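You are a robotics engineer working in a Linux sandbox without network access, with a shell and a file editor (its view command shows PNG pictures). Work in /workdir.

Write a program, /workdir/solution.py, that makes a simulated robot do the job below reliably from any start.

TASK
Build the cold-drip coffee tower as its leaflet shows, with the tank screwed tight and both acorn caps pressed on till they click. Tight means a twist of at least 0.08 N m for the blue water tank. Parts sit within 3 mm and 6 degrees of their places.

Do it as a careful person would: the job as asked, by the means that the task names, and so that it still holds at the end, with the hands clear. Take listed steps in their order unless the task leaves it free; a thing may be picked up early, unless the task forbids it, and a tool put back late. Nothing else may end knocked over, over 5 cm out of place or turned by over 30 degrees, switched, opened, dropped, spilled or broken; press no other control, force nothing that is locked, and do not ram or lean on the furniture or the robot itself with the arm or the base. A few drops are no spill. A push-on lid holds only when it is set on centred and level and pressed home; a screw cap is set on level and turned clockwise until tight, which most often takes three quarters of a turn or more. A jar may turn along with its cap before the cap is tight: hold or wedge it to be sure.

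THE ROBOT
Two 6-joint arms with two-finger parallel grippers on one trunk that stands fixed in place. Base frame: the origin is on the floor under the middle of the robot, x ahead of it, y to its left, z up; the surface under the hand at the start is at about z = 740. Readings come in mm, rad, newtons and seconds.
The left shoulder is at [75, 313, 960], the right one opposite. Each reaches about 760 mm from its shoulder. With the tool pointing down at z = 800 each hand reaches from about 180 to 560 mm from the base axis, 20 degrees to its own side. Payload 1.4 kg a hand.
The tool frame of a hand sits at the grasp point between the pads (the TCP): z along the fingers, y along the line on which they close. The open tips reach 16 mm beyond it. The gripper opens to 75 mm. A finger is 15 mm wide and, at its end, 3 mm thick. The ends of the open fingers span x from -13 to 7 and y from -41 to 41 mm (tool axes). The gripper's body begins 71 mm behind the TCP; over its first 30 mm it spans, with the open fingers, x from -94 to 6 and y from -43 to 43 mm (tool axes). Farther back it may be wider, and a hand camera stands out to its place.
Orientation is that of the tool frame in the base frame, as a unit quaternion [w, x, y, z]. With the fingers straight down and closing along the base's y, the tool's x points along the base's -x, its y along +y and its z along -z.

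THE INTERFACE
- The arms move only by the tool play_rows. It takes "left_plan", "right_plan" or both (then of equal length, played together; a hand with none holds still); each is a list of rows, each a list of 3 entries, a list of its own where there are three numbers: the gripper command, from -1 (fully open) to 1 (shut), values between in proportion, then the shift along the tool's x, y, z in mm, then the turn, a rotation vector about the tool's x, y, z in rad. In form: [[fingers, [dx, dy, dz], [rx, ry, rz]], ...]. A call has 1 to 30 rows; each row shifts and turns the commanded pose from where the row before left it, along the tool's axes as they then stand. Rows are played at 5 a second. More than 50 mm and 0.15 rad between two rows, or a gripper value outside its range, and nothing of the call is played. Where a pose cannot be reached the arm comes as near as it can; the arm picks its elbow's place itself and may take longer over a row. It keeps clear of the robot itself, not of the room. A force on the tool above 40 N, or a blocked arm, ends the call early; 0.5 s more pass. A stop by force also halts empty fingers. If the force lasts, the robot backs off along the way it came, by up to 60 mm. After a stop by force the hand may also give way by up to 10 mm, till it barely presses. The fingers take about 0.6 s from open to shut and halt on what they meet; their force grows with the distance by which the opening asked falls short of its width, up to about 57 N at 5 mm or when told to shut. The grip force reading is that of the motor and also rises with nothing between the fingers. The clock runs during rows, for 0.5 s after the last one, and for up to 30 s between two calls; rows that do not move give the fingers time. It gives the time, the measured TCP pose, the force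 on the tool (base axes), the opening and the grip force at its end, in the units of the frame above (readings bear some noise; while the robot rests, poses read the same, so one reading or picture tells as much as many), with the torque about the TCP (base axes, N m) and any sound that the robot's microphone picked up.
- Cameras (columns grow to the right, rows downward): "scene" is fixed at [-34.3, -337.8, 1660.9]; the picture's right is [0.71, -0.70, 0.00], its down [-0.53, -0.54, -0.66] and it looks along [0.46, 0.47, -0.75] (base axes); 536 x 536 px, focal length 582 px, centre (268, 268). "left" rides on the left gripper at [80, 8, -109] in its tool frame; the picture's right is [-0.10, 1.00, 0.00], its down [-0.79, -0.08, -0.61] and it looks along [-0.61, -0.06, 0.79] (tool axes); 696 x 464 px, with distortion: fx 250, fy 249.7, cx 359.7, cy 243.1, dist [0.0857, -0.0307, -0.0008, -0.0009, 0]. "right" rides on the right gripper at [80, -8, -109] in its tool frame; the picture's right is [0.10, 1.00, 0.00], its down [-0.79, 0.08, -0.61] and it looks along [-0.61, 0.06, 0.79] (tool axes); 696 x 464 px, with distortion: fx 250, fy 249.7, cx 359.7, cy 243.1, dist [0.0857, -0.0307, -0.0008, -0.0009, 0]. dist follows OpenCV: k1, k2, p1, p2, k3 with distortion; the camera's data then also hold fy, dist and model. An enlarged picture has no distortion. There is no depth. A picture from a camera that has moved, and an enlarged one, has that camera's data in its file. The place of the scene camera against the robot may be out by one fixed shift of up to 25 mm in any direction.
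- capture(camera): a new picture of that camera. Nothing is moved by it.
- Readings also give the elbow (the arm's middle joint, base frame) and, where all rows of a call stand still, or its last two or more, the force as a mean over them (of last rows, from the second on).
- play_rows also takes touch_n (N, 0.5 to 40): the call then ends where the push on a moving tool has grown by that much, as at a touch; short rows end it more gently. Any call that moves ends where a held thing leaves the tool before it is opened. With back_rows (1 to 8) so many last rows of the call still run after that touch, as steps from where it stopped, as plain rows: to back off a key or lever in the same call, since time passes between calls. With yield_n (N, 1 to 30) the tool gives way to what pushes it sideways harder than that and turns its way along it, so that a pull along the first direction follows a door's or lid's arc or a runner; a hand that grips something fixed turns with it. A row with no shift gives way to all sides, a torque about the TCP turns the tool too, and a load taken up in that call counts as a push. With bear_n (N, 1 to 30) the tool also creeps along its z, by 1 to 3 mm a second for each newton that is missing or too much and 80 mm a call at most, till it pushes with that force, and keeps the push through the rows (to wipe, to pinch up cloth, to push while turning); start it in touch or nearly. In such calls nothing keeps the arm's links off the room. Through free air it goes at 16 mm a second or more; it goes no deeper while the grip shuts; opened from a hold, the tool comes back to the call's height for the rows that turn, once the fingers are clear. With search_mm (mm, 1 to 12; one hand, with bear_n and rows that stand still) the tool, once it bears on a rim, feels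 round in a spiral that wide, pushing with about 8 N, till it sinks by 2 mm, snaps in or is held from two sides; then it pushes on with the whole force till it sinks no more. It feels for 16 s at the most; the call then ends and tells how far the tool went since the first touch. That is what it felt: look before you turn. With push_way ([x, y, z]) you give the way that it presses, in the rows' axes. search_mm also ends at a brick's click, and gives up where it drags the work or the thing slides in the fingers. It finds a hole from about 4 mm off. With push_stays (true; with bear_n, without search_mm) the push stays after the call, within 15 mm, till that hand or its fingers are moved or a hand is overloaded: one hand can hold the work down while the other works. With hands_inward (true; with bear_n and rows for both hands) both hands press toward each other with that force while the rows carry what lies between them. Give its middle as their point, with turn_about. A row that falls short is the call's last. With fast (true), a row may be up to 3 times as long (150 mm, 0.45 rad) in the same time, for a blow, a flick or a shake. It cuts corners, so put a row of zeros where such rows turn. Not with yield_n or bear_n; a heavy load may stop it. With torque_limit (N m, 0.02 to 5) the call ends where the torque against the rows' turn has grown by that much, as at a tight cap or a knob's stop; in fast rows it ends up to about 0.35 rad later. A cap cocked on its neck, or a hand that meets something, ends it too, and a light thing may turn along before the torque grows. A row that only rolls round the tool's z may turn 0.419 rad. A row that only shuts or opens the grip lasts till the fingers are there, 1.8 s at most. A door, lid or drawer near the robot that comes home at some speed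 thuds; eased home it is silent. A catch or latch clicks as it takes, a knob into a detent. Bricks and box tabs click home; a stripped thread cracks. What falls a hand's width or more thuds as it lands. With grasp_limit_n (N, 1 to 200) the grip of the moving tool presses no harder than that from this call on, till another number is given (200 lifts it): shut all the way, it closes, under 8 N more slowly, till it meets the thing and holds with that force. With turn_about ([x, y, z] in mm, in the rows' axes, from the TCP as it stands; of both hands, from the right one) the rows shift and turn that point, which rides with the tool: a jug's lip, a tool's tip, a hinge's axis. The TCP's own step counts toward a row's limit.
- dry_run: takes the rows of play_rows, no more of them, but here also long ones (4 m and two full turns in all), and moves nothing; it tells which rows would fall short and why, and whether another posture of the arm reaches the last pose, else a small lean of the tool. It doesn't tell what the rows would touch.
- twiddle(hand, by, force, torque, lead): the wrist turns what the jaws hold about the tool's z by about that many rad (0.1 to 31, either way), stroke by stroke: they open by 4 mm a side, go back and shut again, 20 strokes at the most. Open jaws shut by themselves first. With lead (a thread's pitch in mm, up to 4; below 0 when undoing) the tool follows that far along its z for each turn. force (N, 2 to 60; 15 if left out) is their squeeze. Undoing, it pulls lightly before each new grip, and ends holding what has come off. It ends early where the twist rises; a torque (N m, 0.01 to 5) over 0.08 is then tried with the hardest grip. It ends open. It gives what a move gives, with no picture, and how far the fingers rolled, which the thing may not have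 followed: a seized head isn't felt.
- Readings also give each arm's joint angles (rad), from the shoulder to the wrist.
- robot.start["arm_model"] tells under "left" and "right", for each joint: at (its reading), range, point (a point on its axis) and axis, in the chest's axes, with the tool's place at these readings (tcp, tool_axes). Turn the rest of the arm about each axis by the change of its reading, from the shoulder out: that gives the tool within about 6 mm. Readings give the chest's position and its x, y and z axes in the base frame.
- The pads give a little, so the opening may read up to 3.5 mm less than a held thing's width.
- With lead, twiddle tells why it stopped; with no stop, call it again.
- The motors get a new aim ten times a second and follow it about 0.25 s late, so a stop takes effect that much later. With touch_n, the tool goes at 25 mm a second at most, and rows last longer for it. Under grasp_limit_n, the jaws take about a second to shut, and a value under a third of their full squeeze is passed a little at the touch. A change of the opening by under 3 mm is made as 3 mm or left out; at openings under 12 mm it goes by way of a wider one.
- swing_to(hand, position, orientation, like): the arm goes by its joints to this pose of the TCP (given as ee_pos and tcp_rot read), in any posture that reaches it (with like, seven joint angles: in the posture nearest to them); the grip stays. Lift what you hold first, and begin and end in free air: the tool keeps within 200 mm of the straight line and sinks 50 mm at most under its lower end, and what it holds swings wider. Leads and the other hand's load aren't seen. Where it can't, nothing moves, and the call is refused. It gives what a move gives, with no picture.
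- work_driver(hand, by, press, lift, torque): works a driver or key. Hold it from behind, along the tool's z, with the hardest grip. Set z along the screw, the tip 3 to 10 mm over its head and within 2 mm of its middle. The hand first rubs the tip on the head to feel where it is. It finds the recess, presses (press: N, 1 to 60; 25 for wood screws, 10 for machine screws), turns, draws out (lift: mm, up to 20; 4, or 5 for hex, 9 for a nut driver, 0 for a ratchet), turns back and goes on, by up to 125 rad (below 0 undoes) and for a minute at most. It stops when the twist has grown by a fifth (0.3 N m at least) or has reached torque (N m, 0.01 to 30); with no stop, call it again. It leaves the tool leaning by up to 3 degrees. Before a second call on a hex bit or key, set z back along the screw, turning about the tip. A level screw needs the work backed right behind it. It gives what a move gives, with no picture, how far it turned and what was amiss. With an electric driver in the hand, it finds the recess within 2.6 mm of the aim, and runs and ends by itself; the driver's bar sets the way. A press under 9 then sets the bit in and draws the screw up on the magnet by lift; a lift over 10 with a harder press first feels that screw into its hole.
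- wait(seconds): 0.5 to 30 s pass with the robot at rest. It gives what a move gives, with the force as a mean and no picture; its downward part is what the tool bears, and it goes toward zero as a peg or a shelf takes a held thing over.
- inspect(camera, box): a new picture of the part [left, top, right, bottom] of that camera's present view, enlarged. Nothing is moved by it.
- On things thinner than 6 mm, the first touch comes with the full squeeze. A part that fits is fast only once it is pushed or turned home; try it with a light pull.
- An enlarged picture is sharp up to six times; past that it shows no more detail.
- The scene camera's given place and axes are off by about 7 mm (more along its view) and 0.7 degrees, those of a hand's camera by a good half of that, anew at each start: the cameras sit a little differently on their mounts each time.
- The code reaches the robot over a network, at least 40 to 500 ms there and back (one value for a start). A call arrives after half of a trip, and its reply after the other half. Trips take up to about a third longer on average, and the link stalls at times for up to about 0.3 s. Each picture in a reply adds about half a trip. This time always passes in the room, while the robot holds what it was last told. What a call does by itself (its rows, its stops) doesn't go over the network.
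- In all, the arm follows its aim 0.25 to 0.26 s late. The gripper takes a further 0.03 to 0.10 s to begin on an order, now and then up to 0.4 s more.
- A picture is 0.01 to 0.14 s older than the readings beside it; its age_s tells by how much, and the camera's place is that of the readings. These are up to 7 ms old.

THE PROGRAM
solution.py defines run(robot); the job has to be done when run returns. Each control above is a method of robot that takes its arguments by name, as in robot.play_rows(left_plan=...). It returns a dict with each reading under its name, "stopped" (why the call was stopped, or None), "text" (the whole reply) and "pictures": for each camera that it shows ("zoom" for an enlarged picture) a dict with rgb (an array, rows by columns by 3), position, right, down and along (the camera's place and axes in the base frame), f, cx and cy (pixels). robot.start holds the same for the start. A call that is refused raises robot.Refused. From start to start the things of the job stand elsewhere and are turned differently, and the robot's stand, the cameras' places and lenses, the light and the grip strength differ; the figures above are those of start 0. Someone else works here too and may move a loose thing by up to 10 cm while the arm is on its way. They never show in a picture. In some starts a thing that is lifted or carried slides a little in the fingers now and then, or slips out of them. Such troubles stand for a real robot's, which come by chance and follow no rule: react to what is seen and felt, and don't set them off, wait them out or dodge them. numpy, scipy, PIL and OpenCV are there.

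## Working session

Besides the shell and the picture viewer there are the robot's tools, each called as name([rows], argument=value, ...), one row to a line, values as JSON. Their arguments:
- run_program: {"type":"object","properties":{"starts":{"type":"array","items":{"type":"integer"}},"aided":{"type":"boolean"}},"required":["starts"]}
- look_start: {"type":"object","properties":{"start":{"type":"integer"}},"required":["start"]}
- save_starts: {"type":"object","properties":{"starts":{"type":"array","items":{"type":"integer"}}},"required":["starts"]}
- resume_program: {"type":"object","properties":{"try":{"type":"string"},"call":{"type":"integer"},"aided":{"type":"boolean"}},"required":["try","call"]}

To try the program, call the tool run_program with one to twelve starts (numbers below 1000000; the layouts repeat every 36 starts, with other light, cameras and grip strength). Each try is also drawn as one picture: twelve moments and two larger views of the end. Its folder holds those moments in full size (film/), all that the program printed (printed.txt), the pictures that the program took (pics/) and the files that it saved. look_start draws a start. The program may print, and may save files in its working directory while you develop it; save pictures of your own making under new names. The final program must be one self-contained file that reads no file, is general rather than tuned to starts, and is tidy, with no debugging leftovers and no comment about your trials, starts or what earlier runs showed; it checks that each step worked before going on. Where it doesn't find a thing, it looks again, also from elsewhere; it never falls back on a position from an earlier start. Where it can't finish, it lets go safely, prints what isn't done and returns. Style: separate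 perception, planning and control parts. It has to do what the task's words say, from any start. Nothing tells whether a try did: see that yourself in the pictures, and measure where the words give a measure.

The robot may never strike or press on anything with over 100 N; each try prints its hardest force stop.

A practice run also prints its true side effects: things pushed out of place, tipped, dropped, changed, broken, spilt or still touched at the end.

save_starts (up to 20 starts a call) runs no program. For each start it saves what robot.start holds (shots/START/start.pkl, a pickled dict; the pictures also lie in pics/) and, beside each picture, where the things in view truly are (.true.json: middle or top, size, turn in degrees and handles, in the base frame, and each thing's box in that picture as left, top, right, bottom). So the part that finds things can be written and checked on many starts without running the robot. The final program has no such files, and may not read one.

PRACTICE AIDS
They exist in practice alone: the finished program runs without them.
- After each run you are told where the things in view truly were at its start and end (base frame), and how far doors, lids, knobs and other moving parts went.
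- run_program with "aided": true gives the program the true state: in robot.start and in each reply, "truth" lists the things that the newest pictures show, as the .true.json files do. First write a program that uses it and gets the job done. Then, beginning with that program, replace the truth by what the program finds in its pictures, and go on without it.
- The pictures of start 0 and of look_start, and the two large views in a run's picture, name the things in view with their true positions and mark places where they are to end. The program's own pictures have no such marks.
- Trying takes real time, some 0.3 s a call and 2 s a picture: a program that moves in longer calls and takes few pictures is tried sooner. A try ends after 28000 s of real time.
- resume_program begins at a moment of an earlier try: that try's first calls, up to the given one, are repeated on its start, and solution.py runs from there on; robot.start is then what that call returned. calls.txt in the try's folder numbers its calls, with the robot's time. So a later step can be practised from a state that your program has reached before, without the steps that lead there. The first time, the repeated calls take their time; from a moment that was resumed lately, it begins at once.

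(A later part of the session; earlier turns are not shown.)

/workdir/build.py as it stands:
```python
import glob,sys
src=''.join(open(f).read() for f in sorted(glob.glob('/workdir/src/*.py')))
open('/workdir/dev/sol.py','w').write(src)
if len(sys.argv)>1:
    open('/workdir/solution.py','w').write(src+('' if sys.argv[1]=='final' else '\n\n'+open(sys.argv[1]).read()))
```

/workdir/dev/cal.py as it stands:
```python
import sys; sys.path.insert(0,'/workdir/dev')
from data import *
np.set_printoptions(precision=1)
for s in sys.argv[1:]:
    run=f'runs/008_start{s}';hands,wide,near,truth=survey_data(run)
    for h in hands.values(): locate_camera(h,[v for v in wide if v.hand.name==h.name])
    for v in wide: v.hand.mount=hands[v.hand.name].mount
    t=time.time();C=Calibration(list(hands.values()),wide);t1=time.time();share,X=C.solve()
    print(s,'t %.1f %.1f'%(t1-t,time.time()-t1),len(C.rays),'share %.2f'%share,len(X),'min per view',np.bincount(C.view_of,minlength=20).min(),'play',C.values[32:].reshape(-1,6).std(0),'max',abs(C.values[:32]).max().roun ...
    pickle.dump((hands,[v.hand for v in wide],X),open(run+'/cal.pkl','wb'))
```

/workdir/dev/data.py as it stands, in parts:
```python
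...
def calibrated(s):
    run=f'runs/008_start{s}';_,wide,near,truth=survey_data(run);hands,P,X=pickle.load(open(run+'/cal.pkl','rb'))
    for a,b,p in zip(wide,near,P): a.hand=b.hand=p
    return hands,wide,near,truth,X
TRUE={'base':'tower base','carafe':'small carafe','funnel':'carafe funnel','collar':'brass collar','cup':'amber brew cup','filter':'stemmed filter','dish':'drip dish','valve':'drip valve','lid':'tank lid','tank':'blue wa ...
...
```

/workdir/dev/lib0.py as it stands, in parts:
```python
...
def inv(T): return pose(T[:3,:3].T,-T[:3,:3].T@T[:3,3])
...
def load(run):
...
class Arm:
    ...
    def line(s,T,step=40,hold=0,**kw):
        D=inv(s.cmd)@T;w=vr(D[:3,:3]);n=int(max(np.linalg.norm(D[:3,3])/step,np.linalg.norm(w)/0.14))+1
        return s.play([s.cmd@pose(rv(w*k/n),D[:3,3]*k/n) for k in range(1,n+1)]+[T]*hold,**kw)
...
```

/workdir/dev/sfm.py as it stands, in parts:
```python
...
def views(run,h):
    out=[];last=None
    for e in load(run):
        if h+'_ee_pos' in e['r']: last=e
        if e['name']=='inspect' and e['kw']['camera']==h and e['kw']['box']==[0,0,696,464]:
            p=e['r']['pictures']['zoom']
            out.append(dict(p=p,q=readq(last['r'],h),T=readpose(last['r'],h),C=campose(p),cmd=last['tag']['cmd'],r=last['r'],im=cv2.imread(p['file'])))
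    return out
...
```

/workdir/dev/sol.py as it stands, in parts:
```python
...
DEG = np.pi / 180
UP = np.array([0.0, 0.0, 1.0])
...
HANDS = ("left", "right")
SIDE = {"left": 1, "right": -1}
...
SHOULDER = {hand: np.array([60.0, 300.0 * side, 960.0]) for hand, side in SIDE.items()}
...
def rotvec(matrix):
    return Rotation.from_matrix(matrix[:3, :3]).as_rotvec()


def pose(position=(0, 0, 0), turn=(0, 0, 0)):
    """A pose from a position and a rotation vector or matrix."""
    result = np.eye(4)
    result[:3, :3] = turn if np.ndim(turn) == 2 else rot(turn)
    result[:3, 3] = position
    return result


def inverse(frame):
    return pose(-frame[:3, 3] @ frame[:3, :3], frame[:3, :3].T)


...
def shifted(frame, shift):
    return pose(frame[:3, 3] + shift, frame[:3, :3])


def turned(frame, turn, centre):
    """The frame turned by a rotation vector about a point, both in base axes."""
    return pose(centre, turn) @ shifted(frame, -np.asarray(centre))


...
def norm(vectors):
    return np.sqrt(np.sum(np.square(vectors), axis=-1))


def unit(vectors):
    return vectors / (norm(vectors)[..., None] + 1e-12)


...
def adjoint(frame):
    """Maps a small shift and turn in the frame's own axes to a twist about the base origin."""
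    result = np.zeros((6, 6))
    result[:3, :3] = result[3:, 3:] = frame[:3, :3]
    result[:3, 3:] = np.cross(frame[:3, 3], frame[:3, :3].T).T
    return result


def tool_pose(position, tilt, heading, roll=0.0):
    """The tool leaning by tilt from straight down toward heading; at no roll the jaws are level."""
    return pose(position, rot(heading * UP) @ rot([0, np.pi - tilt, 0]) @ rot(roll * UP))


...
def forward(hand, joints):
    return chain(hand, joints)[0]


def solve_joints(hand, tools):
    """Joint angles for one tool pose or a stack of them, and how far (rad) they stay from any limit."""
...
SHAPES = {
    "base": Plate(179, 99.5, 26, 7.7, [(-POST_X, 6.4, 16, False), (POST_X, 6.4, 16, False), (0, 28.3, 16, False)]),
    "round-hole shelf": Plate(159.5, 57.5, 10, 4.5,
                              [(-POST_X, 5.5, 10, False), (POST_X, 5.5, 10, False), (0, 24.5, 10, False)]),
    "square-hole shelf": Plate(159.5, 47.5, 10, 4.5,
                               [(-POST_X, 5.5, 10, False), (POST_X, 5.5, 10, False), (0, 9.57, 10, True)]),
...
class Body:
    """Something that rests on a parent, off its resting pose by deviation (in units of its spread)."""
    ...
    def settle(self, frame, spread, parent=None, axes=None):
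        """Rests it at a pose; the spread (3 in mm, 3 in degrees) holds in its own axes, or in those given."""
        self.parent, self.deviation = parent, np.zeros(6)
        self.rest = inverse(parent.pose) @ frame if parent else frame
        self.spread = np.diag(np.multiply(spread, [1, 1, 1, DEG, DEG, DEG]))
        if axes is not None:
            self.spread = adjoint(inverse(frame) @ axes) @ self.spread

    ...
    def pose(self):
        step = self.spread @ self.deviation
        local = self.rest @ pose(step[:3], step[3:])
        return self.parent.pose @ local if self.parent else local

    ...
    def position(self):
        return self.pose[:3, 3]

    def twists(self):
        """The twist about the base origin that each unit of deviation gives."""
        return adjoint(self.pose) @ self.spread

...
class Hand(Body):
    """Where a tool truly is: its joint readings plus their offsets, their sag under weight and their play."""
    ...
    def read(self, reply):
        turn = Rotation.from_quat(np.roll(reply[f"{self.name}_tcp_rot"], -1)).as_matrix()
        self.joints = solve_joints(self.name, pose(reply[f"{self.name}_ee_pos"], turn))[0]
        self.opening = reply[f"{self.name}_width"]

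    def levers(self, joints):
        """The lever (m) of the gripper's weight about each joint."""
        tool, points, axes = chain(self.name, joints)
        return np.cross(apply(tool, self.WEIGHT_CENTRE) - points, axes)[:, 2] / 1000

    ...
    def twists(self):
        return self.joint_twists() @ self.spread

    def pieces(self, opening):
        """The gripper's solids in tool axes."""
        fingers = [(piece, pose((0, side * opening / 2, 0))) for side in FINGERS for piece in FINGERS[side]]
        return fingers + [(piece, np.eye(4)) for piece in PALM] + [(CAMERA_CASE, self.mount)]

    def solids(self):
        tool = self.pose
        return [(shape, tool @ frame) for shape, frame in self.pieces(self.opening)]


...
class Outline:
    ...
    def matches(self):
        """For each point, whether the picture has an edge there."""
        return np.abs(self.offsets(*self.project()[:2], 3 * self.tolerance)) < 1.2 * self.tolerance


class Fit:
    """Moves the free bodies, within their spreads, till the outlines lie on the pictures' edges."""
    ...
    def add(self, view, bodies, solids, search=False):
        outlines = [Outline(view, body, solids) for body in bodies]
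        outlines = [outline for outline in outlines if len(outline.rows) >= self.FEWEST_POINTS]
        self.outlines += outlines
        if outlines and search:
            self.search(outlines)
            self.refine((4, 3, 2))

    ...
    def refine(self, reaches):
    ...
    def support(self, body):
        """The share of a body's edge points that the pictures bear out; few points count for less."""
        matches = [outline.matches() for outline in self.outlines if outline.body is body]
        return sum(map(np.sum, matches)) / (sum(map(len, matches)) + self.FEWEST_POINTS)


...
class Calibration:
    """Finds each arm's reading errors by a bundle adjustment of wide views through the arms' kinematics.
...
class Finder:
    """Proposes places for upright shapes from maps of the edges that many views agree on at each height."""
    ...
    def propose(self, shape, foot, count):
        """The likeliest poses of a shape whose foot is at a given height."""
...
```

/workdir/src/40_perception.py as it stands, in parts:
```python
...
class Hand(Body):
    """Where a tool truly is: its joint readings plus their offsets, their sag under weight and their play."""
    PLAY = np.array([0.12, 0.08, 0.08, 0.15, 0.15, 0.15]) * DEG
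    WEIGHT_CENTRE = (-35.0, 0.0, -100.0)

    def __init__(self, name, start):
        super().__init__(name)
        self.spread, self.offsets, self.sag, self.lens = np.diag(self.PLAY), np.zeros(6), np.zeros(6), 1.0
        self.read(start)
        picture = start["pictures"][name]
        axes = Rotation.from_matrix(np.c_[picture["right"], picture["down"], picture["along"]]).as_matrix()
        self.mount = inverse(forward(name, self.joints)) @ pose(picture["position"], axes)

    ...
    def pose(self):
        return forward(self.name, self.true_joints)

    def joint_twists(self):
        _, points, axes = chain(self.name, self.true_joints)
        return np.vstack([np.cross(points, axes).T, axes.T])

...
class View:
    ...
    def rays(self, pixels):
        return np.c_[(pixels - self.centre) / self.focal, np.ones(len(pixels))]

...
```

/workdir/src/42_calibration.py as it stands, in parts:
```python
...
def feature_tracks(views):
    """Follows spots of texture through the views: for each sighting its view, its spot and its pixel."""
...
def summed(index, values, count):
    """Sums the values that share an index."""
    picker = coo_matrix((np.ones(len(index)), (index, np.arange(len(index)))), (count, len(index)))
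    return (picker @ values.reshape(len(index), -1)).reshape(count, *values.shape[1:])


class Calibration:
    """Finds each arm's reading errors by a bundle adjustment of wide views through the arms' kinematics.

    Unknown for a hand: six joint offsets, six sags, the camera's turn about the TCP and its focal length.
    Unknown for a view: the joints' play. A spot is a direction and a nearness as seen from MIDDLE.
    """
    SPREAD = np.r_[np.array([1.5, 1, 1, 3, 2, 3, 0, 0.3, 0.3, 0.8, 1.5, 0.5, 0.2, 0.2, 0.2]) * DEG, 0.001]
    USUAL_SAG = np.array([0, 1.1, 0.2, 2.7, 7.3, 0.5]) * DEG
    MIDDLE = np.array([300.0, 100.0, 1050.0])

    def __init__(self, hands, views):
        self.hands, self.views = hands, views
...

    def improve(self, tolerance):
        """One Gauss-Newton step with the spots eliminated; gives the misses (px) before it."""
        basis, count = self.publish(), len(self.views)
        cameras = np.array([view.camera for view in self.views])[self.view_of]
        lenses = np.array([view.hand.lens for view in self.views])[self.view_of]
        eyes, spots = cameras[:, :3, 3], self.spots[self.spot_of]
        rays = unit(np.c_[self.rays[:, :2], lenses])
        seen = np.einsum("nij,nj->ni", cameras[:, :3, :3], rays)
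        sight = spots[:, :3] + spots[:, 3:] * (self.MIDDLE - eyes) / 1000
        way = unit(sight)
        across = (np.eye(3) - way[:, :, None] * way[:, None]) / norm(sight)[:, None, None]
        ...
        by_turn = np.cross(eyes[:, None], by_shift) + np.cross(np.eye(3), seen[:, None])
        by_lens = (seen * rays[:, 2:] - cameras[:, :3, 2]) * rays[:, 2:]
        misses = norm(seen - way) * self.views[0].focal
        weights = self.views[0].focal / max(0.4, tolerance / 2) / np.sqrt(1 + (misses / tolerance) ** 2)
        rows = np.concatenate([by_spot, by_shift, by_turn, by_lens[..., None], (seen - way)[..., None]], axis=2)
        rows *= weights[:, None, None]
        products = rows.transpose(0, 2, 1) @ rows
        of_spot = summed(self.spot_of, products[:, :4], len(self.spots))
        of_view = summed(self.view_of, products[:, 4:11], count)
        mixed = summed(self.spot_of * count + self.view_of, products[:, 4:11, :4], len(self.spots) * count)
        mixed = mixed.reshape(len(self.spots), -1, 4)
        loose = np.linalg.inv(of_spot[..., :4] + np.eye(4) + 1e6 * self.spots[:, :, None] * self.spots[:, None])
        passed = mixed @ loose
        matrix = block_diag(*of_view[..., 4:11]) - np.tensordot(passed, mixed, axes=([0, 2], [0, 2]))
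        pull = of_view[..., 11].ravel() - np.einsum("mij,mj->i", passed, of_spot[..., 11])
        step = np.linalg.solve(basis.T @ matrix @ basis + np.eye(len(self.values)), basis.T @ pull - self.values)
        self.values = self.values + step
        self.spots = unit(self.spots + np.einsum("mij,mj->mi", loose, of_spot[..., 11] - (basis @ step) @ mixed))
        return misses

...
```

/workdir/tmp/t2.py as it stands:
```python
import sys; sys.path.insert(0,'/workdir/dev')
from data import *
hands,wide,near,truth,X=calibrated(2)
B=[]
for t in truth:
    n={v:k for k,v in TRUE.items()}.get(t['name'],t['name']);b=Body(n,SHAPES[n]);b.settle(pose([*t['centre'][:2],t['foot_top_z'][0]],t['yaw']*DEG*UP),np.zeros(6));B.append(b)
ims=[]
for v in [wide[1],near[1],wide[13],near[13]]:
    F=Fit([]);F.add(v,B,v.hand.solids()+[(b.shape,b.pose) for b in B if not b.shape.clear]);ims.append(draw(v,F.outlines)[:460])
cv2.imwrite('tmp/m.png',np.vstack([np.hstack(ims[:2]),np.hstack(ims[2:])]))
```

View /workdir/tmp/m.png

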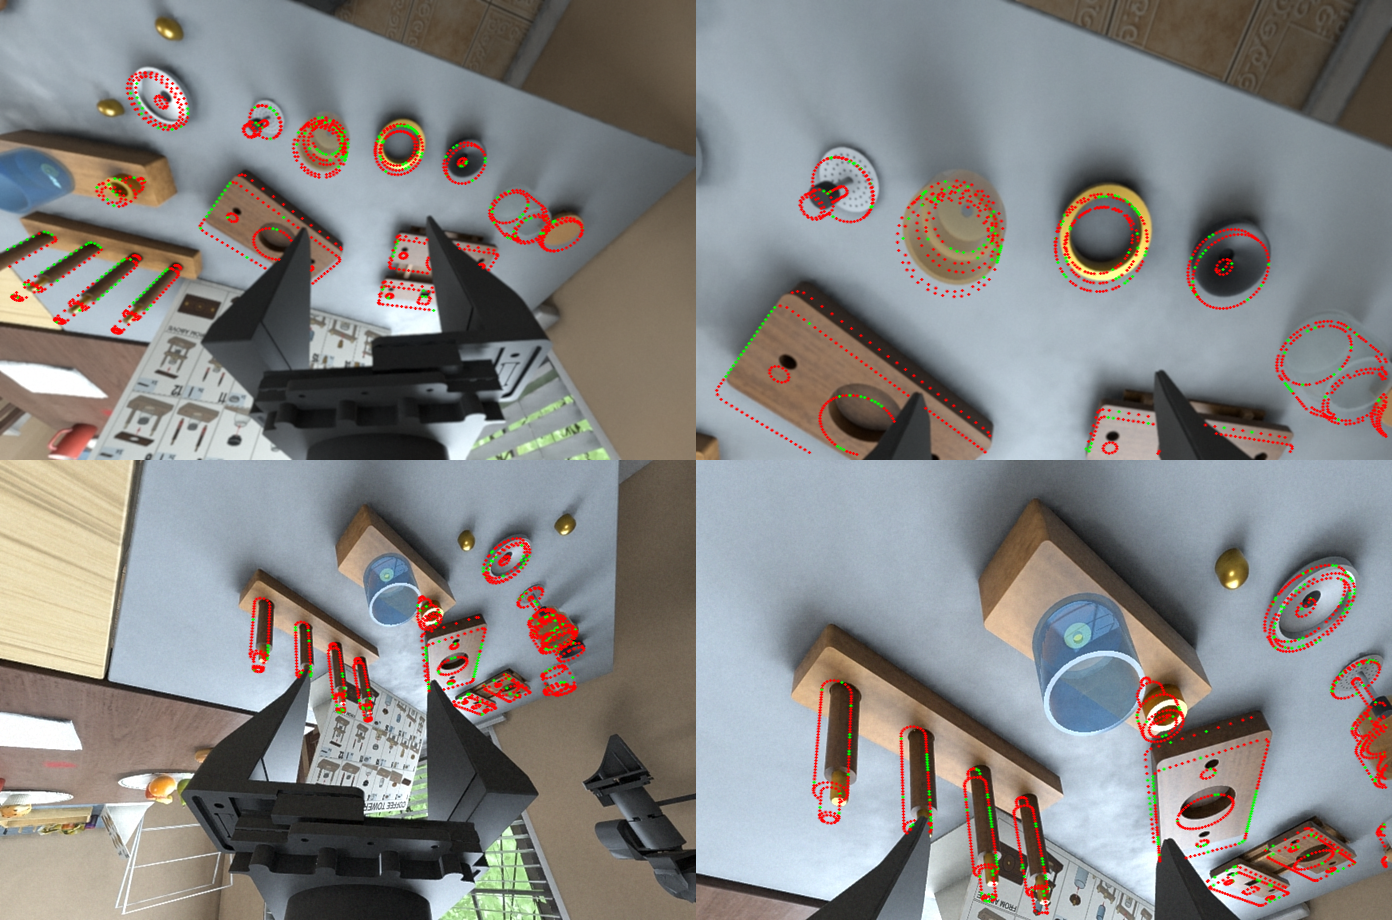

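```bash
cd /workdir && cat > tmp/t.py <<'E'
import sys; sys.path.insert(0,'/workdir/dev')
from data import *
np.set_printoptions(precision=1)
FOOT={'funnel':740,'collar':740,'dish':740,'tank':770,'lid':740}
for s in sys.argv[1:]:
    hands,wide,near,truth,X=calibrated(s);F=Finder(near,(250,-340),(650,730));t0=time.time();line=[]
    for name,foot in FOOT.items():
        sh=SHAPES[name];out=[];T=[t for t in truth if t['name']==TRUE.get(name,name)]
        for m,fr in sorted([c for dz in range(-18,19,3) for c in F.propose(sh,foot+dz,2)],key=lambda c:-c[0])[:5]:
            b=Body(name,sh);b.settle(fr,(3,3,5,1,1,0));fit=Fit([b])
            for v in near: fit.add(v,[b],v.hand.solids()+([] if sh.clear else [(sh,fr)]))
            fit.refine((4,3,2));e=min([b.position[:2]-t['centre'][:2] for t in T],key=norm) if T else b.position[:2]*0
            out.append('%.2f %.2f %s'%(fit.support(b),m,np.r_[e,b.position[2]-foot]))
        line.append(max(out))
    print(s,'%.0f'%(time.time()-t0),' | '.join(line))
E
python3 tmp/t.py 2 3 4 5 6 7 > tmp/a.txt & python3 tmp/t.py 8 9 10 11 12 13 > tmp/b.txt; wait; cat tmp/a.txt tmp/b.txt
```

```text
2 13 0.71 0.50 [-6.4  0.4 -5.5] | 0.65 0.59 [-6.2  1.6 -5.8] | 0.69 0.48 [-5.9  2.7 -6.5] | 0.55 0.40 [ 0.  -0.  -8.1] | 0.63 0.48 [-5.3  2.6 -5.1]
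3 10 0.75 0.53 [ 0.6 -3.5 -3.1] | 0.78 0.60 [-0.1 -3.5 -3. ] | 0.69 0.49 [-0.6 -3.6 -2.3] | 0.57 0.39 [ 0.  -0.  -1.5] | 0.66 0.50 [-0.4 -3.9 -2.3]
4 9 0.68 0.51 [-9.8  5.7 -0.8] | 0.69 0.58 [-8.8  5.4 -0.8] | 0.66 0.49 [-5.6  6.3 -1.7] | 0.54 0.42 [ 0.  -0.  -0.9] | 0.60 0.50 [-4.3  6.8 -1.6]
5 9 0.69 0.49 [-3.9 -7.1 -3.2] | 0.71 0.60 [-4.7 -6.3 -2.2] | 0.64 0.40 [-7.8 -5.4 -1. ] | 0.53 0.43 [ 0.  -0.  -2.2] | 0.59 0.49 [-11.2  -5.4  -3.3]
6 9 0.80 0.52 [-1.5 -6.9 -5.7] | 0.77 0.54 [-3.  -5.5 -4.7] | 0.71 0.48 [-9.  -4.5 -5.2] | 0.56 0.41 [ 0.  -0.  -5.9] | 0.56 0.50 [-13.3  -7.3  -6.5]
7 9 0.75 0.54 [-3.1  3.  -9.4] | 0.77 0.64 [-3.3  2.2 -7.9] | 0.62 0.48 [-2.5  1.7 -8.3] | 0.53 0.41 [ 0.  -0.  -9.6] | 0.49 0.49 [-1.5  1.1 -9.7]
8 12 0.77 0.55 [-1.7 -0.3 -3.2] | 0.75 0.51 [-2.  -0.1 -1.7] | 0.68 0.49 [-2.4  1.6 -2.5] | 0.54 0.40 [ 0.  -0.  -2.5] | 0.65 0.49 [-3.2  2.4 -3.8]
9 9 0.65 0.51 [-25.8   9.6  -5.1] | 0.65 0.59 [-23.8   5.5  -2.8] | 0.51 0.46 [-16.4   7.3  -3.2] | 0.48 0.40 [ 0.  -0.  -2.9] | 0.62 0.49 [-8.3 11.  -5.3]
10 9 0.62 0.50 [ 12.5 -12.7  -3.8] | 0.58 0.59 [ 11.9 -10.2  -2.5] | 0.63 0.42 [ 3.6 -7.4 -0.9] | 0.51 0.41 [ 0.  -0.  -2.3] | 0.62 0.50 [-2.3 -8.2 -3.2]
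11 9 0.69 0.52 [ 11.2 -16.5  -6. ] | 0.72 0.57 [  8.8 -10.9  -4.1] | 0.50 0.47 [ -4.8 -15.5  -5.9] | 0.49 0.43 [ 0.  -0.  -5.3] | 0.49 0.53 [-15.6 -18.6  -6.7]
12 9 0.70 0.55 [  9.5 -13.9  -4.1] | 0.76 0.56 [  7.6 -13.2  -4. ] | 0.57 0.46 [ -3.  -13.5  -5.1] | 0.57 0.41 [ 0.  -0.  -4.6] | 0.52 0.51 [-12.1 -17.4  -6.7]
13 9 0.75 0.52 [ 8.6  5.1 -6.1] | 0.77 0.60 [ 9.3  5.7 -6.7] | 0.73 0.42 [10.7  4.5 -7.1] | 0.62 0.41 [ 0. -0. -8.] | 0.65 0.49 [13.7  5.1 -8.7]
```

```bash
cd /workdir && cat > dev/truecam.py <<'E'
import sys; sys.path.insert(0,'/workdir/dev')
from data import *
np.set_printoptions(precision=1)
FOOT={'funnel':740,'collar':740,'dish':740,'lid':740}
for s in sys.argv[1:]:
    hands,wide,near,truth,X=calibrated(s);F=Finder(near,(250,-340),(650,730));A=[];Bt=[]
    for name,foot in FOOT.items():
        sh=SHAPES[name];t=[t for t in truth if t['name']==TRUE.get(name,name)][0]
        m,fr=sorted([c for dz in range(-12,7,3) for c in F.propose(sh,foot+dz,4) if norm(c[1][:2,3]-t['centre'][:2])<35],key=lambda c:-c[0])[0]
        b=Body(name,sh);b.settle(fr,(3,3,5,1,1,0));fit=Fit([b])
        for v in near: fit.add(v,[b],v.hand.solids()+[(sh,fr)])
        fit.refine((4,3,2));A.append(b.position);Bt.append([*t['centre'][:2],740])
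    A=np.array(A);Bt=np.array(Bt);a=(A-A.mean(0))@[1,1j,0];b=(Bt-Bt.mean(0))@[1,1j,0]
    G=pose(Bt.mean(0),np.angle((b*a.conj()).sum())*UP)@pose(-A.mean(0));B=[]
    for t in truth:
        n={v:k for k,v in TRUE.items()}.get(t['name'],t['name'])
        if n in('valve',) or n not in SHAPES: continue
        b=Body(n,SHAPES[n]);b.settle(pose([*t['centre'][:2],t['foot_top_z'][0]],t['yaw']*DEG*UP),[.3,.3,.1,0,0,.3]);B.append(b)
    sol=[(b.shape,b.pose) for b in B if not b.shape.clear];out=[]
    for w,n in zip(wide,near):
        H=w.hand;c=Body();c.settle(G@H.pose,(2,2,2,.5,.5,.5));c.mount=H.mount;c.lens=1;w.hand=n.hand=c
        S=sol+[(sh,c.pose@f) for sh,f in H.pieces(75)]
        fit=Fit([c]);fit.add(w,B,S,True);fit.add(n,B,S);c.settle(c.pose,(5,5,5,2,2,2));fit.refine((3,2,2));Si=np.linalg.inv(c.spread)
        out.append(dict(h=H.name,q=H.joints,T=c.pose,info=Si@fit.information@Si,sup=np.concatenate([o.matches() for o in fit.outlines]).mean()))
    print(s,np.array([o['sup']*10 for o in out]))
    pickle.dump(out,open(f'runs/008_start{s}/truecam.pkl','wb'))
E
python3 dev/truecam.py 2 3 4 5 6 7 > tmp/a.txt & python3 dev/truecam.py 8 9 10 11 12 13 > tmp/b.txt; wait; cat tmp/a.txt tmp/b.txt | head -4
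cat > tmp/t.py <<'E'
import sys; sys.path.insert(0,'/workdir/dev')
from data import *
from scipy.optimize import least_squares
np.set_printoptions(precision=1,formatter={'float':lambda x:'%5.1f'%x})
for s in range(2,14):
  D=pickle.load(open(f'runs/008_start{s}/truecam.pkl','rb'));hands=pickle.load(open(f'runs/008_start{s}/cal.pkl','rb'))[0]
  for h in HANDS:
    V=[d for d in D if d['h']==h and d['sup']>.35];H=hands[h]
    for d in V:
        H.joints=d['q'];J=adjoint(inverse(H.pose))@H.twists()*.5;d['W']=np.linalg.cholesky(np.linalg.inv(4*np.linalg.inv(d['info'])+J@J.T)).T
    def res(p,S):
        x=p*S;o=[]
        for d in V:
            T=shifted(turned(forward(h,d['q']+x[:6]*DEG+(Calibration.USUAL_SAG+x[6:12]*DEG)*H.levers(d['q'])),[*x[15:17]*DEG,0],SHOULDER[h]),x[12:15])@pose(x[17:20],x[20:23]*DEG);E=inverse(d['T'])@T
            o.append(d['W']@np.r_[E[:3,3],rotvec(E)])
        return np.r_[np.ravel(o),p]
    c=[]
    for bs,bt in((0,0),(15,1),(15,0)):
        S=np.r_[2,2,2,3,3,3,0,.3,.3,.8,1.5,.5,[bs]*3,bt,bt,.5,.5,.5,.2,.2,.2];r=least_squares(res,np.zeros(23),args=(S,));c.append(2*r.cost)
        if bt: tilt=(r.x*S)[15:17]
    x=r.x*S;print(s,h[0],len(V),'chi2',np.array(c),'off',x[:6],'base',x[12:15],'tool',x[17:20],'tilt',tilt)
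E
python3 tmp/t.py
```

```text
2 [5.8 4.9 4.8 6.2 4.  4.7 5.5 6.6 5.5 5.3 6.  6.3 4.9 5.4 5.5 6.5 6.6 6.6 5.9 5.8]
3 [6.8 6.3 6.4 6.2 6.6 5.8 6.5 7.5 6.4 5.7 5.9 6.3 5.9 6.3 6.3 7.2 7.3 6.5 6.3 6.3]
4 [6.6 6.7 6.3 6.7 6.7 5.6 6.3 6.6 6.  6.5 5.8 5.6 5.7 5.3 4.5 6.1 6.4 6.5 6.1 5.9]
5 [6.5 6.2 5.8 6.3 6.6 5.3 6.  7.7 6.2 6.3 5.5 5.2 4.7 5.1 5.2 6.1 5.7 6.2 6.3 5.2]
2 l 10 chi2 [311.9  88.8 266.9] off [ -0.3  -0.5   0.6  -0.4  -0.8   0.7] base [  2.8   1.4   4.4] tool [  0.5  -0.3  -0.4] tilt [  0.1  -1.6]
2 r 10 chi2 [130.7  35.6 112.3] off [ -0.8  -0.2   0.1  -0.3  -2.4   1.3] base [ -0.0  -3.3   2.8] tool [ -0.3  -0.1   0.1] tilt [ -0.2  -1.2]
3 l 10 chi2 [141.1  65.8  93.2] off [ -0.2  -0.8  -0.5   0.1  -1.1   2.1] base [ -1.2   2.2  -2.1] tool [ -0.0   0.4  -0.2] tilt [  0.2  -0.3]
3 r 10 chi2 [123.7  48.4  94.9] off [ -0.1  -0.1   0.0   0.0   0.6  -1.1] base [ -1.2   2.8   2.3] tool [ -0.2   0.1  -0.3] tilt [ -0.2  -0.8]
4 l 10 chi2 [315.6  51.1 104.9] off [  0.8  -0.9   0.0   1.5   2.4   3.1] base [  6.0  -0.2  -1.3] tool [ -0.1   0.3  -0.4] tilt [ -0.2  -0.6]
4 r 10 chi2 [ 88.7  49.3  77.1] off [ -0.5  -0.1  -0.5   0.2  -1.7  -0.3] base [ -1.6  -1.6   0.9] tool [ -0.2   0.0   0.0] tilt [ -0.3  -0.5]
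5 l 10 chi2 [166.8  44.4 135.5] off [ -0.6  -0.3  -0.8   0.6  -2.1   0.8] base [  0.9   2.5  -0.2] tool [  0.4   0.2  -0.4] tilt [  0.1  -1.0]
5 r 10 chi2 [210.2  48.9 110.5] off [ -0.2   0.0  -0.4   2.3  -0.6  -0.8] base [  8.5  -0.1   0.9] tool [ -0.0  -0.0  -0.1] tilt [ -0.0  -1.2]
6 l 10 chi2 [185.7  56.2 185.2] off [  0.1  -0.4  -0.5   0.2   0.1  -0.1] base [ -0.1  -0.3  -0.4] tool [  0.1   0.2  -0.5] tilt [  0.1  -1.1]
6 r 10 chi2 [378.9  69.7 133.1] off [ -0.2  -0.1  -0.2   3.1  -0.2  -1.1] base [ 11.6   0.6  -1.0] tool [ -0.8  -0.1  -0.1] tilt [ -0.2  -0.9]
7 l 10 chi2 [144.2  44.4 139.0] off [  0.5  -0.7   0.0  -0.3   1.6   1.2] base [ -0.4  -0.9   1.0] tool [  0.1   0.4  -0.3] tilt [ -0.2  -1.1]
7 r 10 chi2 [257.1  57.3 193.8] off [ -0.4   0.2  -0.6  -0.4  -0.9  -6.0] base [ -4.6   3.8   2.8] tool [ -0.5   0.2  -0.2] tilt [ -0.3  -1.4]
8 l 10 chi2 [ 90.7  59.9  68.8] off [  0.3  -0.5   0.4  -1.1   0.5   1.7] base [ -1.8   1.1   3.7] tool [  0.3   0.0  -0.2] tilt [ -0.1  -0.3]
8 r 10 chi2 [127.9  36.7 113.1] off [ -0.7  -0.2   0.1  -0.2  -2.6  -1.7] base [  0.1  -2.9   3.5] tool [ -0.6  -0.0   0.0] tilt [  0.0  -1.3]
9 l 10 chi2 [2684.5  94.1 152.6] off [ -0.1  -1.0  -0.0   5.2  -1.5  -1.3] base [ 21.9   3.4  -5.1] tool [  0.1   0.2  -0.3] tilt [ -0.2  -0.7]
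9 r 10 chi2 [206.1  62.5 139.5] off [ -0.1  -0.4   0.1  -0.0   0.7  -3.4] base [  1.0   4.8   2.4] tool [  0.1  -0.1  -0.3] tilt [ -0.0  -1.2]
10 l 10 chi2 [937.5  75.9 135.5] off [ -0.2  -0.7   0.2  -3.9  -0.2   2.4] base [-13.6   0.5   3.1] tool [  0.6   0.1  -0.4] tilt [  0.1  -0.8]
10 r 10 chi2 [161.1  49.4 127.3] off [ -0.7   0.4  -0.8   1.7  -2.4   2.1] base [  4.5  -3.3   1.0] tool [  0.0   0.1  -0.0] tilt [ -0.3  -1.1]
11 l 10 chi2 [716.7  57.5 125.7] off [ -0.2  -0.8  -0.1  -2.5  -0.3   0.7] base [-10.5  -0.6   1.1] tool [  0.3   0.3  -0.3] tilt [  0.1  -0.8]
11 r 10 chi2 [953.7 158.6 251.3] off [  0.2   0.2  -2.5   6.8   1.3  -2.1] base [ 18.4   4.1  -9.8] tool [ -0.1  -0.2   0.3] tilt [ -0.6  -0.8]
12 l 10 chi2 [595.7  73.3 122.3] off [  0.5  -0.6  -0.2  -2.3   1.1   2.0] base [ -9.5   2.1   1.5] tool [ -0.0   0.4  -0.1] tilt [ -0.3  -0.6]
12 r 10 chi2 [454.9  70.4 117.7] off [ -0.0  -0.0  -0.1   3.0   1.3  -1.3] base [ 11.5   4.5   1.4] tool [  0.0  -0.1  -0.2] tilt [  0.0  -1.0]
13 l 10 chi2 [818.9  54.7 135.9] off [  0.4  -0.7  -0.5  -2.4   1.4  -4.0] base [-11.1  -3.7  -0.4] tool [  0.2   0.4  -0.3] tilt [ -0.2  -0.8]
13 r 10 chi2 [735.8  39.0  71.6] off [ -0.8   0.1  -0.9  -3.4  -2.2  -3.4] base [-18.5   0.2   2.9] tool [ -0.3   0.1  -0.0] tilt [ -0.1  -0.6]
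```

```bash
cd /workdir && python3 - <<'E'
s=open('tmp/t.py').read()
s=s[:s.index('    c=[]')].replace("for s in range(2,14):","R=[];X=[]\nfor s in range(2,14):")+'''    S=np.r_[2,2,2,3,3,3,0,.3,.3,.8,1.5,.5,[15]*3,1,1,.5,.5,.5,.2,.2,.2];r=least_squares(res,np.zeros(23),args=(S,));x=r.x*S
    H0=Hand(h,lib0.load(f'runs/008_start{s}')[0]['r'])
    def err(q): return (shifted(turned(forward(h,q+x[:6]*DEG+(Calibration.USUAL_SAG+x[6:12]*DEG)*H.levers(q)),[*x[15:17]*DEG,0],SHOULDER[h]),x[12:15])-forward(h,q))[:3,3]
    R.append([err(H0.joints)]+[err(solve_joints(h,tool_pose([a,b*SIDE[h],c],0,0))[0]) for a,b,c in((300,250,980),(400,250,850),(400,150,780),(500,200,780))]);X.append(x)
np.set_printoptions(formatter={'float':lambda x:'%5.2f'%x})
R=np.array(R);X=np.array(X)
for k in (0,1): print(np.c_[R[k::2].mean(0),R[k::2].std(0)]);print(X[k::2].mean(0));print(X[k::2].std(0))
'''
open('tmp/t2.py','w').write(s)
E
python3 tmp/t2.py
```

```text
[[ 0.39 -0.47  1.59  0.49  2.74  0.46]
 [ 0.34 -0.43  1.69  0.53  2.07  0.43]
 [ 1.25 -0.48  1.81  0.69  1.41  0.38]
 [ 1.45 -0.68  1.44  0.93  3.64  0.55]
 [ 1.13 -0.63  1.35  0.57  2.35  0.62]]
[ 0.12  0.01 -0.10 -0.53  0.12  0.81  0.00  0.15  0.02  0.30 -0.01 -0.00 -2.02  0.79 -0.33 -0.03 -0.80  0.06  0.19 -0.17  0.02 -0.03 -0.03]
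[ 0.40  0.44  0.37  2.30  1.38  1.81  0.00  0.10  0.04  0.21  0.28  0.00  9.14  1.93  2.62  0.16  0.35  0.17  0.20  0.07  0.08  0.08  0.03]
[[ 0.91  1.29  1.18  2.87  4.64  1.24]
 [ 0.42  0.17  2.01  0.65  1.89  0.67]
 [ 1.27 -0.66  2.12  1.22  1.13  0.45]
 [ 1.56 -2.47  1.48  1.96  2.97  0.76]
 [ 1.30 -1.89  1.71  1.03  1.44  0.61]]
[-0.22  0.45 -0.10  0.81 -1.10 -1.23  0.00 -0.27 -0.03  0.26  0.79  0.01  3.78 -0.62 -0.60 -0.18 -1.00  0.12 -0.15 -0.20 -0.05 -0.06  0.01]
[ 0.32  0.27  0.66  2.40  1.45  2.05  0.00  0.11  0.04  0.25  0.32  0.00  9.04  3.00  2.96  0.17  0.27  0.21  0.15  0.11  0.06  0.05  0.02]
```

```bash
cd /workdir
python3 - <<'E'
s=open('/workdir/src/40_perception.py').read()
s=s.replace('''"""Where a tool truly is: its joint readings plus their offsets, their sag under weight and their play."""''','''"""Where a tool truly is: on its stand, by the joint readings plus their offsets, sag under weight and play."""''')
s=s.replace('''        self.spread, self.offsets, self.sag, self.lens = np.diag(self.PLAY), np.zeros(6), np.zeros(6), 1.0
''','''        self.spread = np.diag(self.PLAY)
        self.stand, self.offsets, self.sag, self.lens = np.eye(4), np.zeros(6), np.zeros(6), 1.0
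''')
s=s.replace("[0.12, 0.08, 0.08, 0.15, 0.15, 0.15]","[0.12, 0.08, 0.08, 0.13, 0.13, 0.13]")
s=s.replace("return forward(self.name, self.true_joints)","return self.stand @ forward(self.name, self.true_joints)")
s=s.replace("return np.vstack([np.cross(points, axes).T, axes.T])","return adjoint(self.stand) @ np.vstack([np.cross(points, axes).T, axes.T])")
open('/workdir/src/40_perception.py','w').write(s)
s=open('/workdir/src/42_calibration.py').read()
a=s.index('    Unknown for a hand');b=s.index('    def improve')
s=s[:a]+'''    Unknown for a hand: joint offsets, sags, its stand, the camera's turn about the TCP and its focal length.
    Unknown for a view: the joints' play. A spot is a direction and a nearness as seen from MIDDLE.
    What ties all this to the base frame is that a tool pointing down is read at nearly its true place.
    """
    SPREAD = np.r_[np.array([1, 1, 1, 3, 2, 3, 0, 0.3, 0.3, 0.8, 1.5, 0.5]) * DEG, 30, 30, 30,
                   np.array([0.3, 2, 1, 0.2, 0.2, 0.2]) * DEG, 0.001]
    USUAL_SAG = np.array([0, 1.1, 0.2, 3.0, 7.6, 0.5]) * DEG
    DOWNWARD_AT = [(300, 250, 980), (400, 300, 850), (400, 150, 780), (500, 200, 780)]
    DOWNWARD_ERROR, DOWNWARD_SPREAD = np.array([1.0, 0.0, 1.7]), np.array([1.5, 3.5, 0.8])
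    MIDDLE = np.array([300.0, 100.0, 1050.0])

    def __init__(self, hands, views):
        self.hands, self.views, self.mounts = hands, views, [hand.mount for hand in hands]
        self.downward = []
        for hand, (x, y, z) in itertools.product(hands, self.DOWNWARD_AT):
            self.downward.append(copy.copy(hand))
            self.downward[-1].joints = solve_joints(hand.name, tool_pose((x, y * SIDE[hand.name], z), 0, 0))[0]
        self.postures = [view.hand for view in views] + self.downward
        self.values = np.zeros(len(hands) * len(self.SPREAD) + 6 * len(self.postures))
        self.view_of, self.spot_of, pixels = feature_tracks(views)
        self.rays = views[0].rays(pixels)
        cameras = np.array([view.camera for view in views])[self.view_of]
        guesses = cameras[:, :3, 3] - self.MIDDLE + 700 * np.einsum("nij,nj->ni", cameras[:, :3, :3], unit(self.rays))
        self.spots = unit(summed(self.spot_of, np.c_[guesses / 1000, np.ones(len(guesses))], self.spot_of.max() + 1))

    def publish(self):
        """Writes the values into the hands, and returns how each posture's twist and lens depend on them."""
        size = len(self.SPREAD)
        basis = np.zeros((len(self.postures), 7, len(self.values)))
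        for number, (hand, mount) in enumerate(zip(self.hands, self.mounts)):
            own = slice(number * size, (number + 1) * size)
            offsets, sag, shift, lean, turn, lens = np.split(self.values[own] * self.SPREAD, [6, 12, 15, 18, 21])
            found = dict(offsets=offsets, sag=sag + self.USUAL_SAG, stand=pose(shift, lean),
                         mount=pose(turn=turn) @ mount, lens=1 + lens[0])
            vars(hand).update(found)
            for index, posture in enumerate(self.postures):
                if posture.name == hand.name:
                    play = len(self.hands) * size + 6 * index + np.arange(6)
                    vars(posture).update(found, deviation=self.values[play])
                    joints = posture.joint_twists()
                    basis[index, :, own] = self.SPREAD * block_diag(
                        np.c_[joints, joints * posture.levers(posture.joints), np.eye(6), adjoint(posture.pose)[:, 3:]], 1)
                    basis[index][:6, play] = posture.twists()
        return basis.reshape(-1, len(self.values))

    def downward_terms(self):
        """The normal equations (a matrix with its right side) that hold each downward tool near its reading."""
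        terms = []
        for posture in self.downward:
            miss = forward(posture.name, posture.joints)[:3, 3] + self.DOWNWARD_ERROR - posture.position
            rows = np.c_[np.eye(3), np.cross(posture.position, np.eye(3)), np.zeros(3), miss] / self.DOWNWARD_SPREAD[:, None]
            terms.append(rows.T[:7] @ rows)
        return terms

'''+s[b:]
s=s.replace("of_view = summed(self.view_of, products[:, 4:11], count)","of_view = np.vstack([summed(self.view_of, products[:, 4:11, 4:], count), self.downward_terms()])")
s=s.replace("of_view[..., 4:11]","of_view[..., :7]").replace("of_view[..., 11]","of_view[..., 7]")
open('/workdir/src/42_calibration.py','w').write(s)
E
python3 build.py; sed -i 's/32/44/g' dev/cal.py
cat > tmp/t.py <<'E'
import sys; sys.path.insert(0,'/workdir/dev')
from data import *
np.set_printoptions(precision=1)
FOOT={'base':740,'round-hole shelf':752,'square-hole shelf':752,'rack':740,'block':740,'cork pad':752,'carafe':740,'funnel':740,'collar':740,'cup':740,'filter':740,'dish':740,'acorn cap':740,'valve':749,'tank':770,'lid':740}
for s in sys.argv[1:]:
    hands,wide,near,truth,X=calibrated(s);F=Finder(near,(250,-340),(850,730));R={}
    for name,foot in FOOT.items():
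        sh=SHAPES[name];out=R[name]=[];T=[t for t in truth if t['name']==TRUE.get(name,name)]
        for m,fr in F.propose(sh,foot,10 if 'cap' in name else 4):
            b=Body(name,sh);b.settle(fr,(3,3,2,0,0,2*isinstance(sh,Plate)));fit=Fit([b])
            for v in near: fit.add(v,[b],v.hand.solids()+([] if sh.clear else [(sh,fr)]))
            fit.refine((4,3,2));e=min([b.position[:2]-t['centre'][:2] for t in T],key=norm) if T and 'cap' not in name else None
            out.append((m,fit.support(b),e,b.pose,foot))
    pickle.dump(R,open(f'tmp/det{s}.pkl','wb'))
E
(python3 dev/cal.py 2 3 4 5 6 7; python3 tmp/t.py 2 3 4 5 6 7) > tmp/a.txt & (python3 dev/cal.py 8 9 10 11 12 13; python3 tmp/t.py 8 9 10 11 12 13) > tmp/b.txt; wait; cat tmp/a.txt tmp/b.txt
cat > tmp/t2.py <<'E'
import pickle,numpy as np
np.set_printoptions(precision=2,suppress=True,linewidth=200)
D=[pickle.load(open(f'tmp/det{s}.pkl','rb')) for s in range(2,14)]
for n in D[0]:
    G=[];Bd=[]
    for R in D:
        c=R[n];g=[k for k,a in enumerate(c) if a[2] is not None and np.hypot(*a[2])<7] if c[0][2] is not None else [int(np.argmax([a[1] for a in c]))]
        if not g: print('missed',n);continue
        a=c[g[0]];G.append([g[0],a[0],a[1],*(a[2] if a[2] is not None else (0,0)),a[3][2,3]-a[4]]);Bd.append(max([b[1] for b in c if np.hypot(*(b[3]-a[3])[:2,3])>7]+[0]))
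    G=np.array(G);print('%-18s'%n,'rank',int(G[:,0].max()),'merit',G[:,1].min().round(2),'sup',G[:,2].min().round(2),G[:,2].mean().round(2),'false',round(max(Bd),2),'gap',(G[:,2]-Bd).min().round(2),'err',G[:,3:].mean(0),G[:,3:].std(0))
for R in D[:4]: print(' | '.join('%.2f %.2f %d %d'%(a[0],a[1],*a[3][:2,3]) for a in R['acorn cap']))
E
python3 tmp/t2.py
```

```text
Traceback (most recent call last):
  File "/workdir/dev/cal.py", line 8, in <module>
    t=time.time();C=Calibration(list(hands.values()),wide);t1=time.time();share,X=C.solve()
                                                                                  ~~~~~~~^^
  File "/workdir/dev/sol.py", line 777, in solve
    misses = self.improve(tolerance)
  File "/workdir/dev/sol.py", line 767, in improve
    matrix = block_diag(*of_view[..., :7]) - np.tensordot(passed, mixed, axes=([0, 2], [0, 2]))
             ~~~~~~~~~~~~~~~~~~~~~~~~~~~~~~^~~~~~~~~~~~~~~~~~~~~~~~~~~~~~~~~~~~~~~~~~~~~~~~~~~~
ValueError: operands could not be broadcast together with shapes (196,196) (140,140) 
Traceback (most recent call last):
  File "/workdir/tmp/t.py", line 9, in <module>
    for m,fr in F.propose(sh,foot,10 if 'cap' in name else 4):
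                ~~~~~~~~~^^^^^^^^^^^^^^^^^^^^^^^^^^^^^^^^^^^^
  File "/workdir/dev/sol.py", line 828, in propose
    merits = self.merits(np.c_[apply(frame, rows[:, :3]), rows[:, 3:] @ frame[:3, :3].T])
  File "/workdir/dev/sol.py", line 819, in merits
    total = total + cv2.matchTemplate(cv2.copyMakeBorder(self.edge_map(level), *[half] * 4, 0), stamp, cv2.TM_CCORR)
                                                         ~~~~~~~~~~~~~^^^^^^^
  File "/workdir/dev/sol.py", line 797, in edge_map
    camera = inverse(view.camera)
                     ^^^^^^^^^^^
  File "/workdir/dev/sol.py", line 493, in camera
    return self.hand.pose @ self.hand.mount
           ^^^^^^^^^^^^^^
  File "/workdir/dev/sol.py", line 460, in pose
    return self.stand @ forward(self.name, self.true_joints)
           ^^^^^^^^^^
AttributeError: 'Hand' object has no attribute 'stand'
Traceback (most recent call last):
  File "/workdir/dev/cal.py", line 8, in <module>
    t=time.time();C=Calibration(list(hands.values()),wide);t1=time.time();share,X=C.solve()
                                                                                  ~~~~~~~^^
  File "/workdir/dev/sol.py", line 777, in solve
    misses = self.improve(tolerance)
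  File "/workdir/dev/sol.py", line 767, in improve
    matrix = block_diag(*of_view[..., :7]) - np.tensordot(passed, mixed, axes=([0, 2], [0, 2]))
             ~~~~~~~~~~~~~~~~~~~~~~~~~~~~~~^~~~~~~~~~~~~~~~~~~~~~~~~~~~~~~~~~~~~~~~~~~~~~~~~~~~
ValueError: operands could not be broadcast together with shapes (196,196) (140,140) 
Traceback (most recent call last):
  File "/workdir/tmp/t.py", line 9, in <module>
    for m,fr in F.propose(sh,foot,10 if 'cap' in name else 4):
                ~~~~~~~~~^^^^^^^^^^^^^^^^^^^^^^^^^^^^^^^^^^^^
  File "/workdir/dev/sol.py", line 828, in propose
    merits = self.merits(np.c_[apply(frame, rows[:, :3]), rows[:, 3:] @ frame[:3, :3].T])
  File "/workdir/dev/sol.py", line 819, in merits
    total = total + cv2.matchTemplate(cv2.copyMakeBorder(self.edge_map(level), *[half] * 4, 0), stamp, cv2.TM_CCORR)
                                                         ~~~~~~~~~~~~~^^^^^^^
  File "/workdir/dev/sol.py", line 797, in edge_map
    camera = inverse(view.camera)
                     ^^^^^^^^^^^
  File "/workdir/dev/sol.py", line 493, in camera
    return self.hand.pose @ self.hand.mount
           ^^^^^^^^^^^^^^
  File "/workdir/dev/sol.py", line 460, in pose
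    return self.stand @ forward(self.name, self.true_joints)
           ^^^^^^^^^^
AttributeError: 'Hand' object has no attribute 'stand'
Traceback (most recent call last):
  File "/workdir/tmp/t2.py", line 3, in <module>
    D=[pickle.load(open(f'tmp/det{s}.pkl','rb')) for s in range(2,14)]
                   ~~~~^^^^^^^^^^^^^^^^^^^^^^^^
FileNotFoundError: [Errno 2] No such file or directory: 'tmp/det2.pkl'
```

```bash
cd /workdir && python3 - <<'E'
s=open('/workdir/src/42_calibration.py').read()
s=s.replace("self.publish(), len(self.views)","self.publish(), len(self.postures)").replace("products[:, 4:11, 4:], count)","products[:, 4:11, 4:], len(self.views))")
open('/workdir/src/42_calibration.py','w').write(s)
E
python3 build.py; (python3 dev/cal.py 2 3 4 5 6 7 && python3 tmp/t.py 2 3 4 5 6 7) > tmp/a.txt 2>&1 & (python3 dev/cal.py 8 9 10 11 12 13 && python3 tmp/t.py 8 9 10 11 12 13) > tmp/b.txt 2>&1; wait; tail -n 6 tmp/a.txt tmp/b.txt; python3 tmp/t2.py
```

```text
==> tmp/a.txt <==
2 t 6.6 0.7 3825 share 0.82 361 min per view 45 play [0.6 0.3 0.2 0.2 0.4 0.4] max 1.4
3 t 6.9 0.7 3636 share 0.85 369 min per view 44 play [0.7 0.4 0.2 0.2 0.4 0.4] max 1.4
4 t 5.9 0.7 4254 share 0.84 415 min per view 56 play [0.7 0.3 0.2 0.2 0.5 0.4] max 1.4
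5 t 6.3 0.7 3899 share 0.83 359 min per view 59 play [0.6 0.3 0.2 0.3 0.4 0.4] max 1.1
6 t 4.8 0.7 3544 share 0.85 351 min per view 56 play [0.8 0.4 0.3 0.4 0.4 0.5] max 0.9
7 t 6.2 0.6 2474 share 0.84 229 min per view 25 play [0.6 0.3 0.1 0.3 0.4 0.3] max 1.9

==> tmp/b.txt <==
8 t 5.1 0.6 3247 share 0.83 282 min per view 48 play [0.7 0.3 0.2 0.3 0.4 0.4] max 1.5
9 t 6.9 0.6 3106 share 0.83 281 min per view 28 play [0.8 0.3 0.2 0.4 0.4 0.4] max 1.7
10 t 5.8 0.8 4892 share 0.79 426 min per view 104 play [0.7 0.3 0.2 0.3 0.5 0.4] max 1.4
11 t 5.6 0.7 2784 share 0.86 254 min per view 48 play [0.7 0.3 0.3 0.7 0.5 0.4] max 1.7
12 t 5.8 0.7 4154 share 0.84 371 min per view 77 play [0.7 0.3 0.2 0.2 0.3 0.5] max 0.9
13 t 5.9 0.7 3511 share 0.85 329 min per view 61 play [0.7 0.3 0.2 0.3 0.3 0.5] max 1.3
base               rank 0 merit 0.62 sup 0.62 0.78 false 0.39 gap 0.35 err [ 0.2   1.08 -0.61] [0.64 1.47 0.41]
round-hole shelf   rank 0 merit 0.45 sup 0.71 0.8 false 0.43 gap 0.36 err [ 0.41  1.06 -0.28] [0.77 1.59 0.66]
square-hole shelf  rank 0 merit 0.46 sup 0.71 0.84 false 0.53 gap 0.28 err [ 0.36  1.28 -0.43] [0.59 1.69 0.76]
rack               rank 0 merit 0.38 sup 0.64 0.75 false 0.65 gap 0.12 err [ 0.    0.   -1.21] [0.   0.   0.64]
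block              rank 0 merit 0.45 sup 0.53 0.67 false 0.51 gap 0.17 err [ 0.    0.   -0.64] [0.   0.   0.29]
cork pad           rank 1 merit 0.43 sup 0.4 0.49 false 0.29 gap 0.14 err [0.42 1.14 0.49] [0.97 1.92 0.58]
carafe             rank 0 merit 0.36 sup 0.58 0.63 false 0.18 gap 0.41 err [0.17 0.87 0.31] [0.86 1.64 0.46]
funnel             rank 0 merit 0.49 sup 0.63 0.71 false 0.34 gap 0.37 err [ 0.11  1.06 -0.2 ] [0.7  1.75 0.59]
collar             rank 0 merit 0.57 sup 0.65 0.74 false 0.33 gap 0.36 err [-0.07  1.14  0.03] [0.51 1.72 0.38]
cup                rank 0 merit 0.35 sup 0.42 0.56 false 0.19 gap 0.23 err [-0.06  0.97 -0.  ] [0.45 1.68 0.28]
filter             rank 0 merit 0.42 sup 0.53 0.63 false 0.17 gap 0.39 err [-0.02  1.15  0.12] [0.45 1.68 0.26]
dish               rank 0 merit 0.42 sup 0.51 0.65 false 0.25 gap 0.29 err [-0.27  0.97 -0.41] [0.44 1.45 0.22]
acorn cap          rank 1 merit 0.26 sup 0.56 0.77 false 0.86 gap 0.01 err [ 0.    0.   -0.69] [0.   0.   0.37]
valve              rank 0 merit 0.48 sup 0.56 0.64 false 0.22 gap 0.46 err [ 0.26  1.03 -0.58] [0.54 1.46 0.29]
tank               rank 0 merit 0.4 sup 0.49 0.56 false 0.14 gap 0.39 err [0.   0.   0.81] [0.   0.   0.24]
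lid                rank 0 merit 0.49 sup 0.51 0.6 false 0.26 gap 0.29 err [ 0.12  0.87 -0.76] [0.86 1.23 0.29]
0.30 0.70 328 58 | 0.27 0.77 420 -18 | 0.25 0.18 361 387 | 0.23 0.18 333 -106 | 0.22 0.14 495 430 | 0.21 0.15 463 483 | 0.20 0.13 476 373 | 0.20 0.21 607 540 | 0.19 0.08 610 -173 | 0.19 0.08 644 -156
0.30 0.78 369 -33 | 0.30 0.67 316 58 | 0.24 0.17 388 404 | 0.22 0.12 604 492 | 0.22 0.13 367 -137 | 0.20 0.13 537 456 | 0.20 0.32 734 421 | 0.19 0.13 314 53 | 0.19 0.07 833 249 | 0.19 0.11 506 526
0.30 0.69 356 -9 | 0.27 0.76 376 35 | 0.22 0.27 714 410 | 0.22 0.18 508 521 | 0.21 0.17 462 417 | 0.21 0.19 518 429 | 0.21 0.13 520 412 | 0.20 0.12 287 -310 | 0.20 0.14 408 -85 | 0.20 0.16 704 -146
0.32 0.78 346 -69 | 0.31 0.71 341 -4 | 0.22 0.23 688 450 | 0.22 0.10 490 -184 | 0.22 0.18 627 457 | 0.22 0.22 498 -180 | 0.21 0.16 520 447 | 0.20 0.16 555 239 | 0.20 0.15 342 -73 | 0.20 0.08 379 66
```

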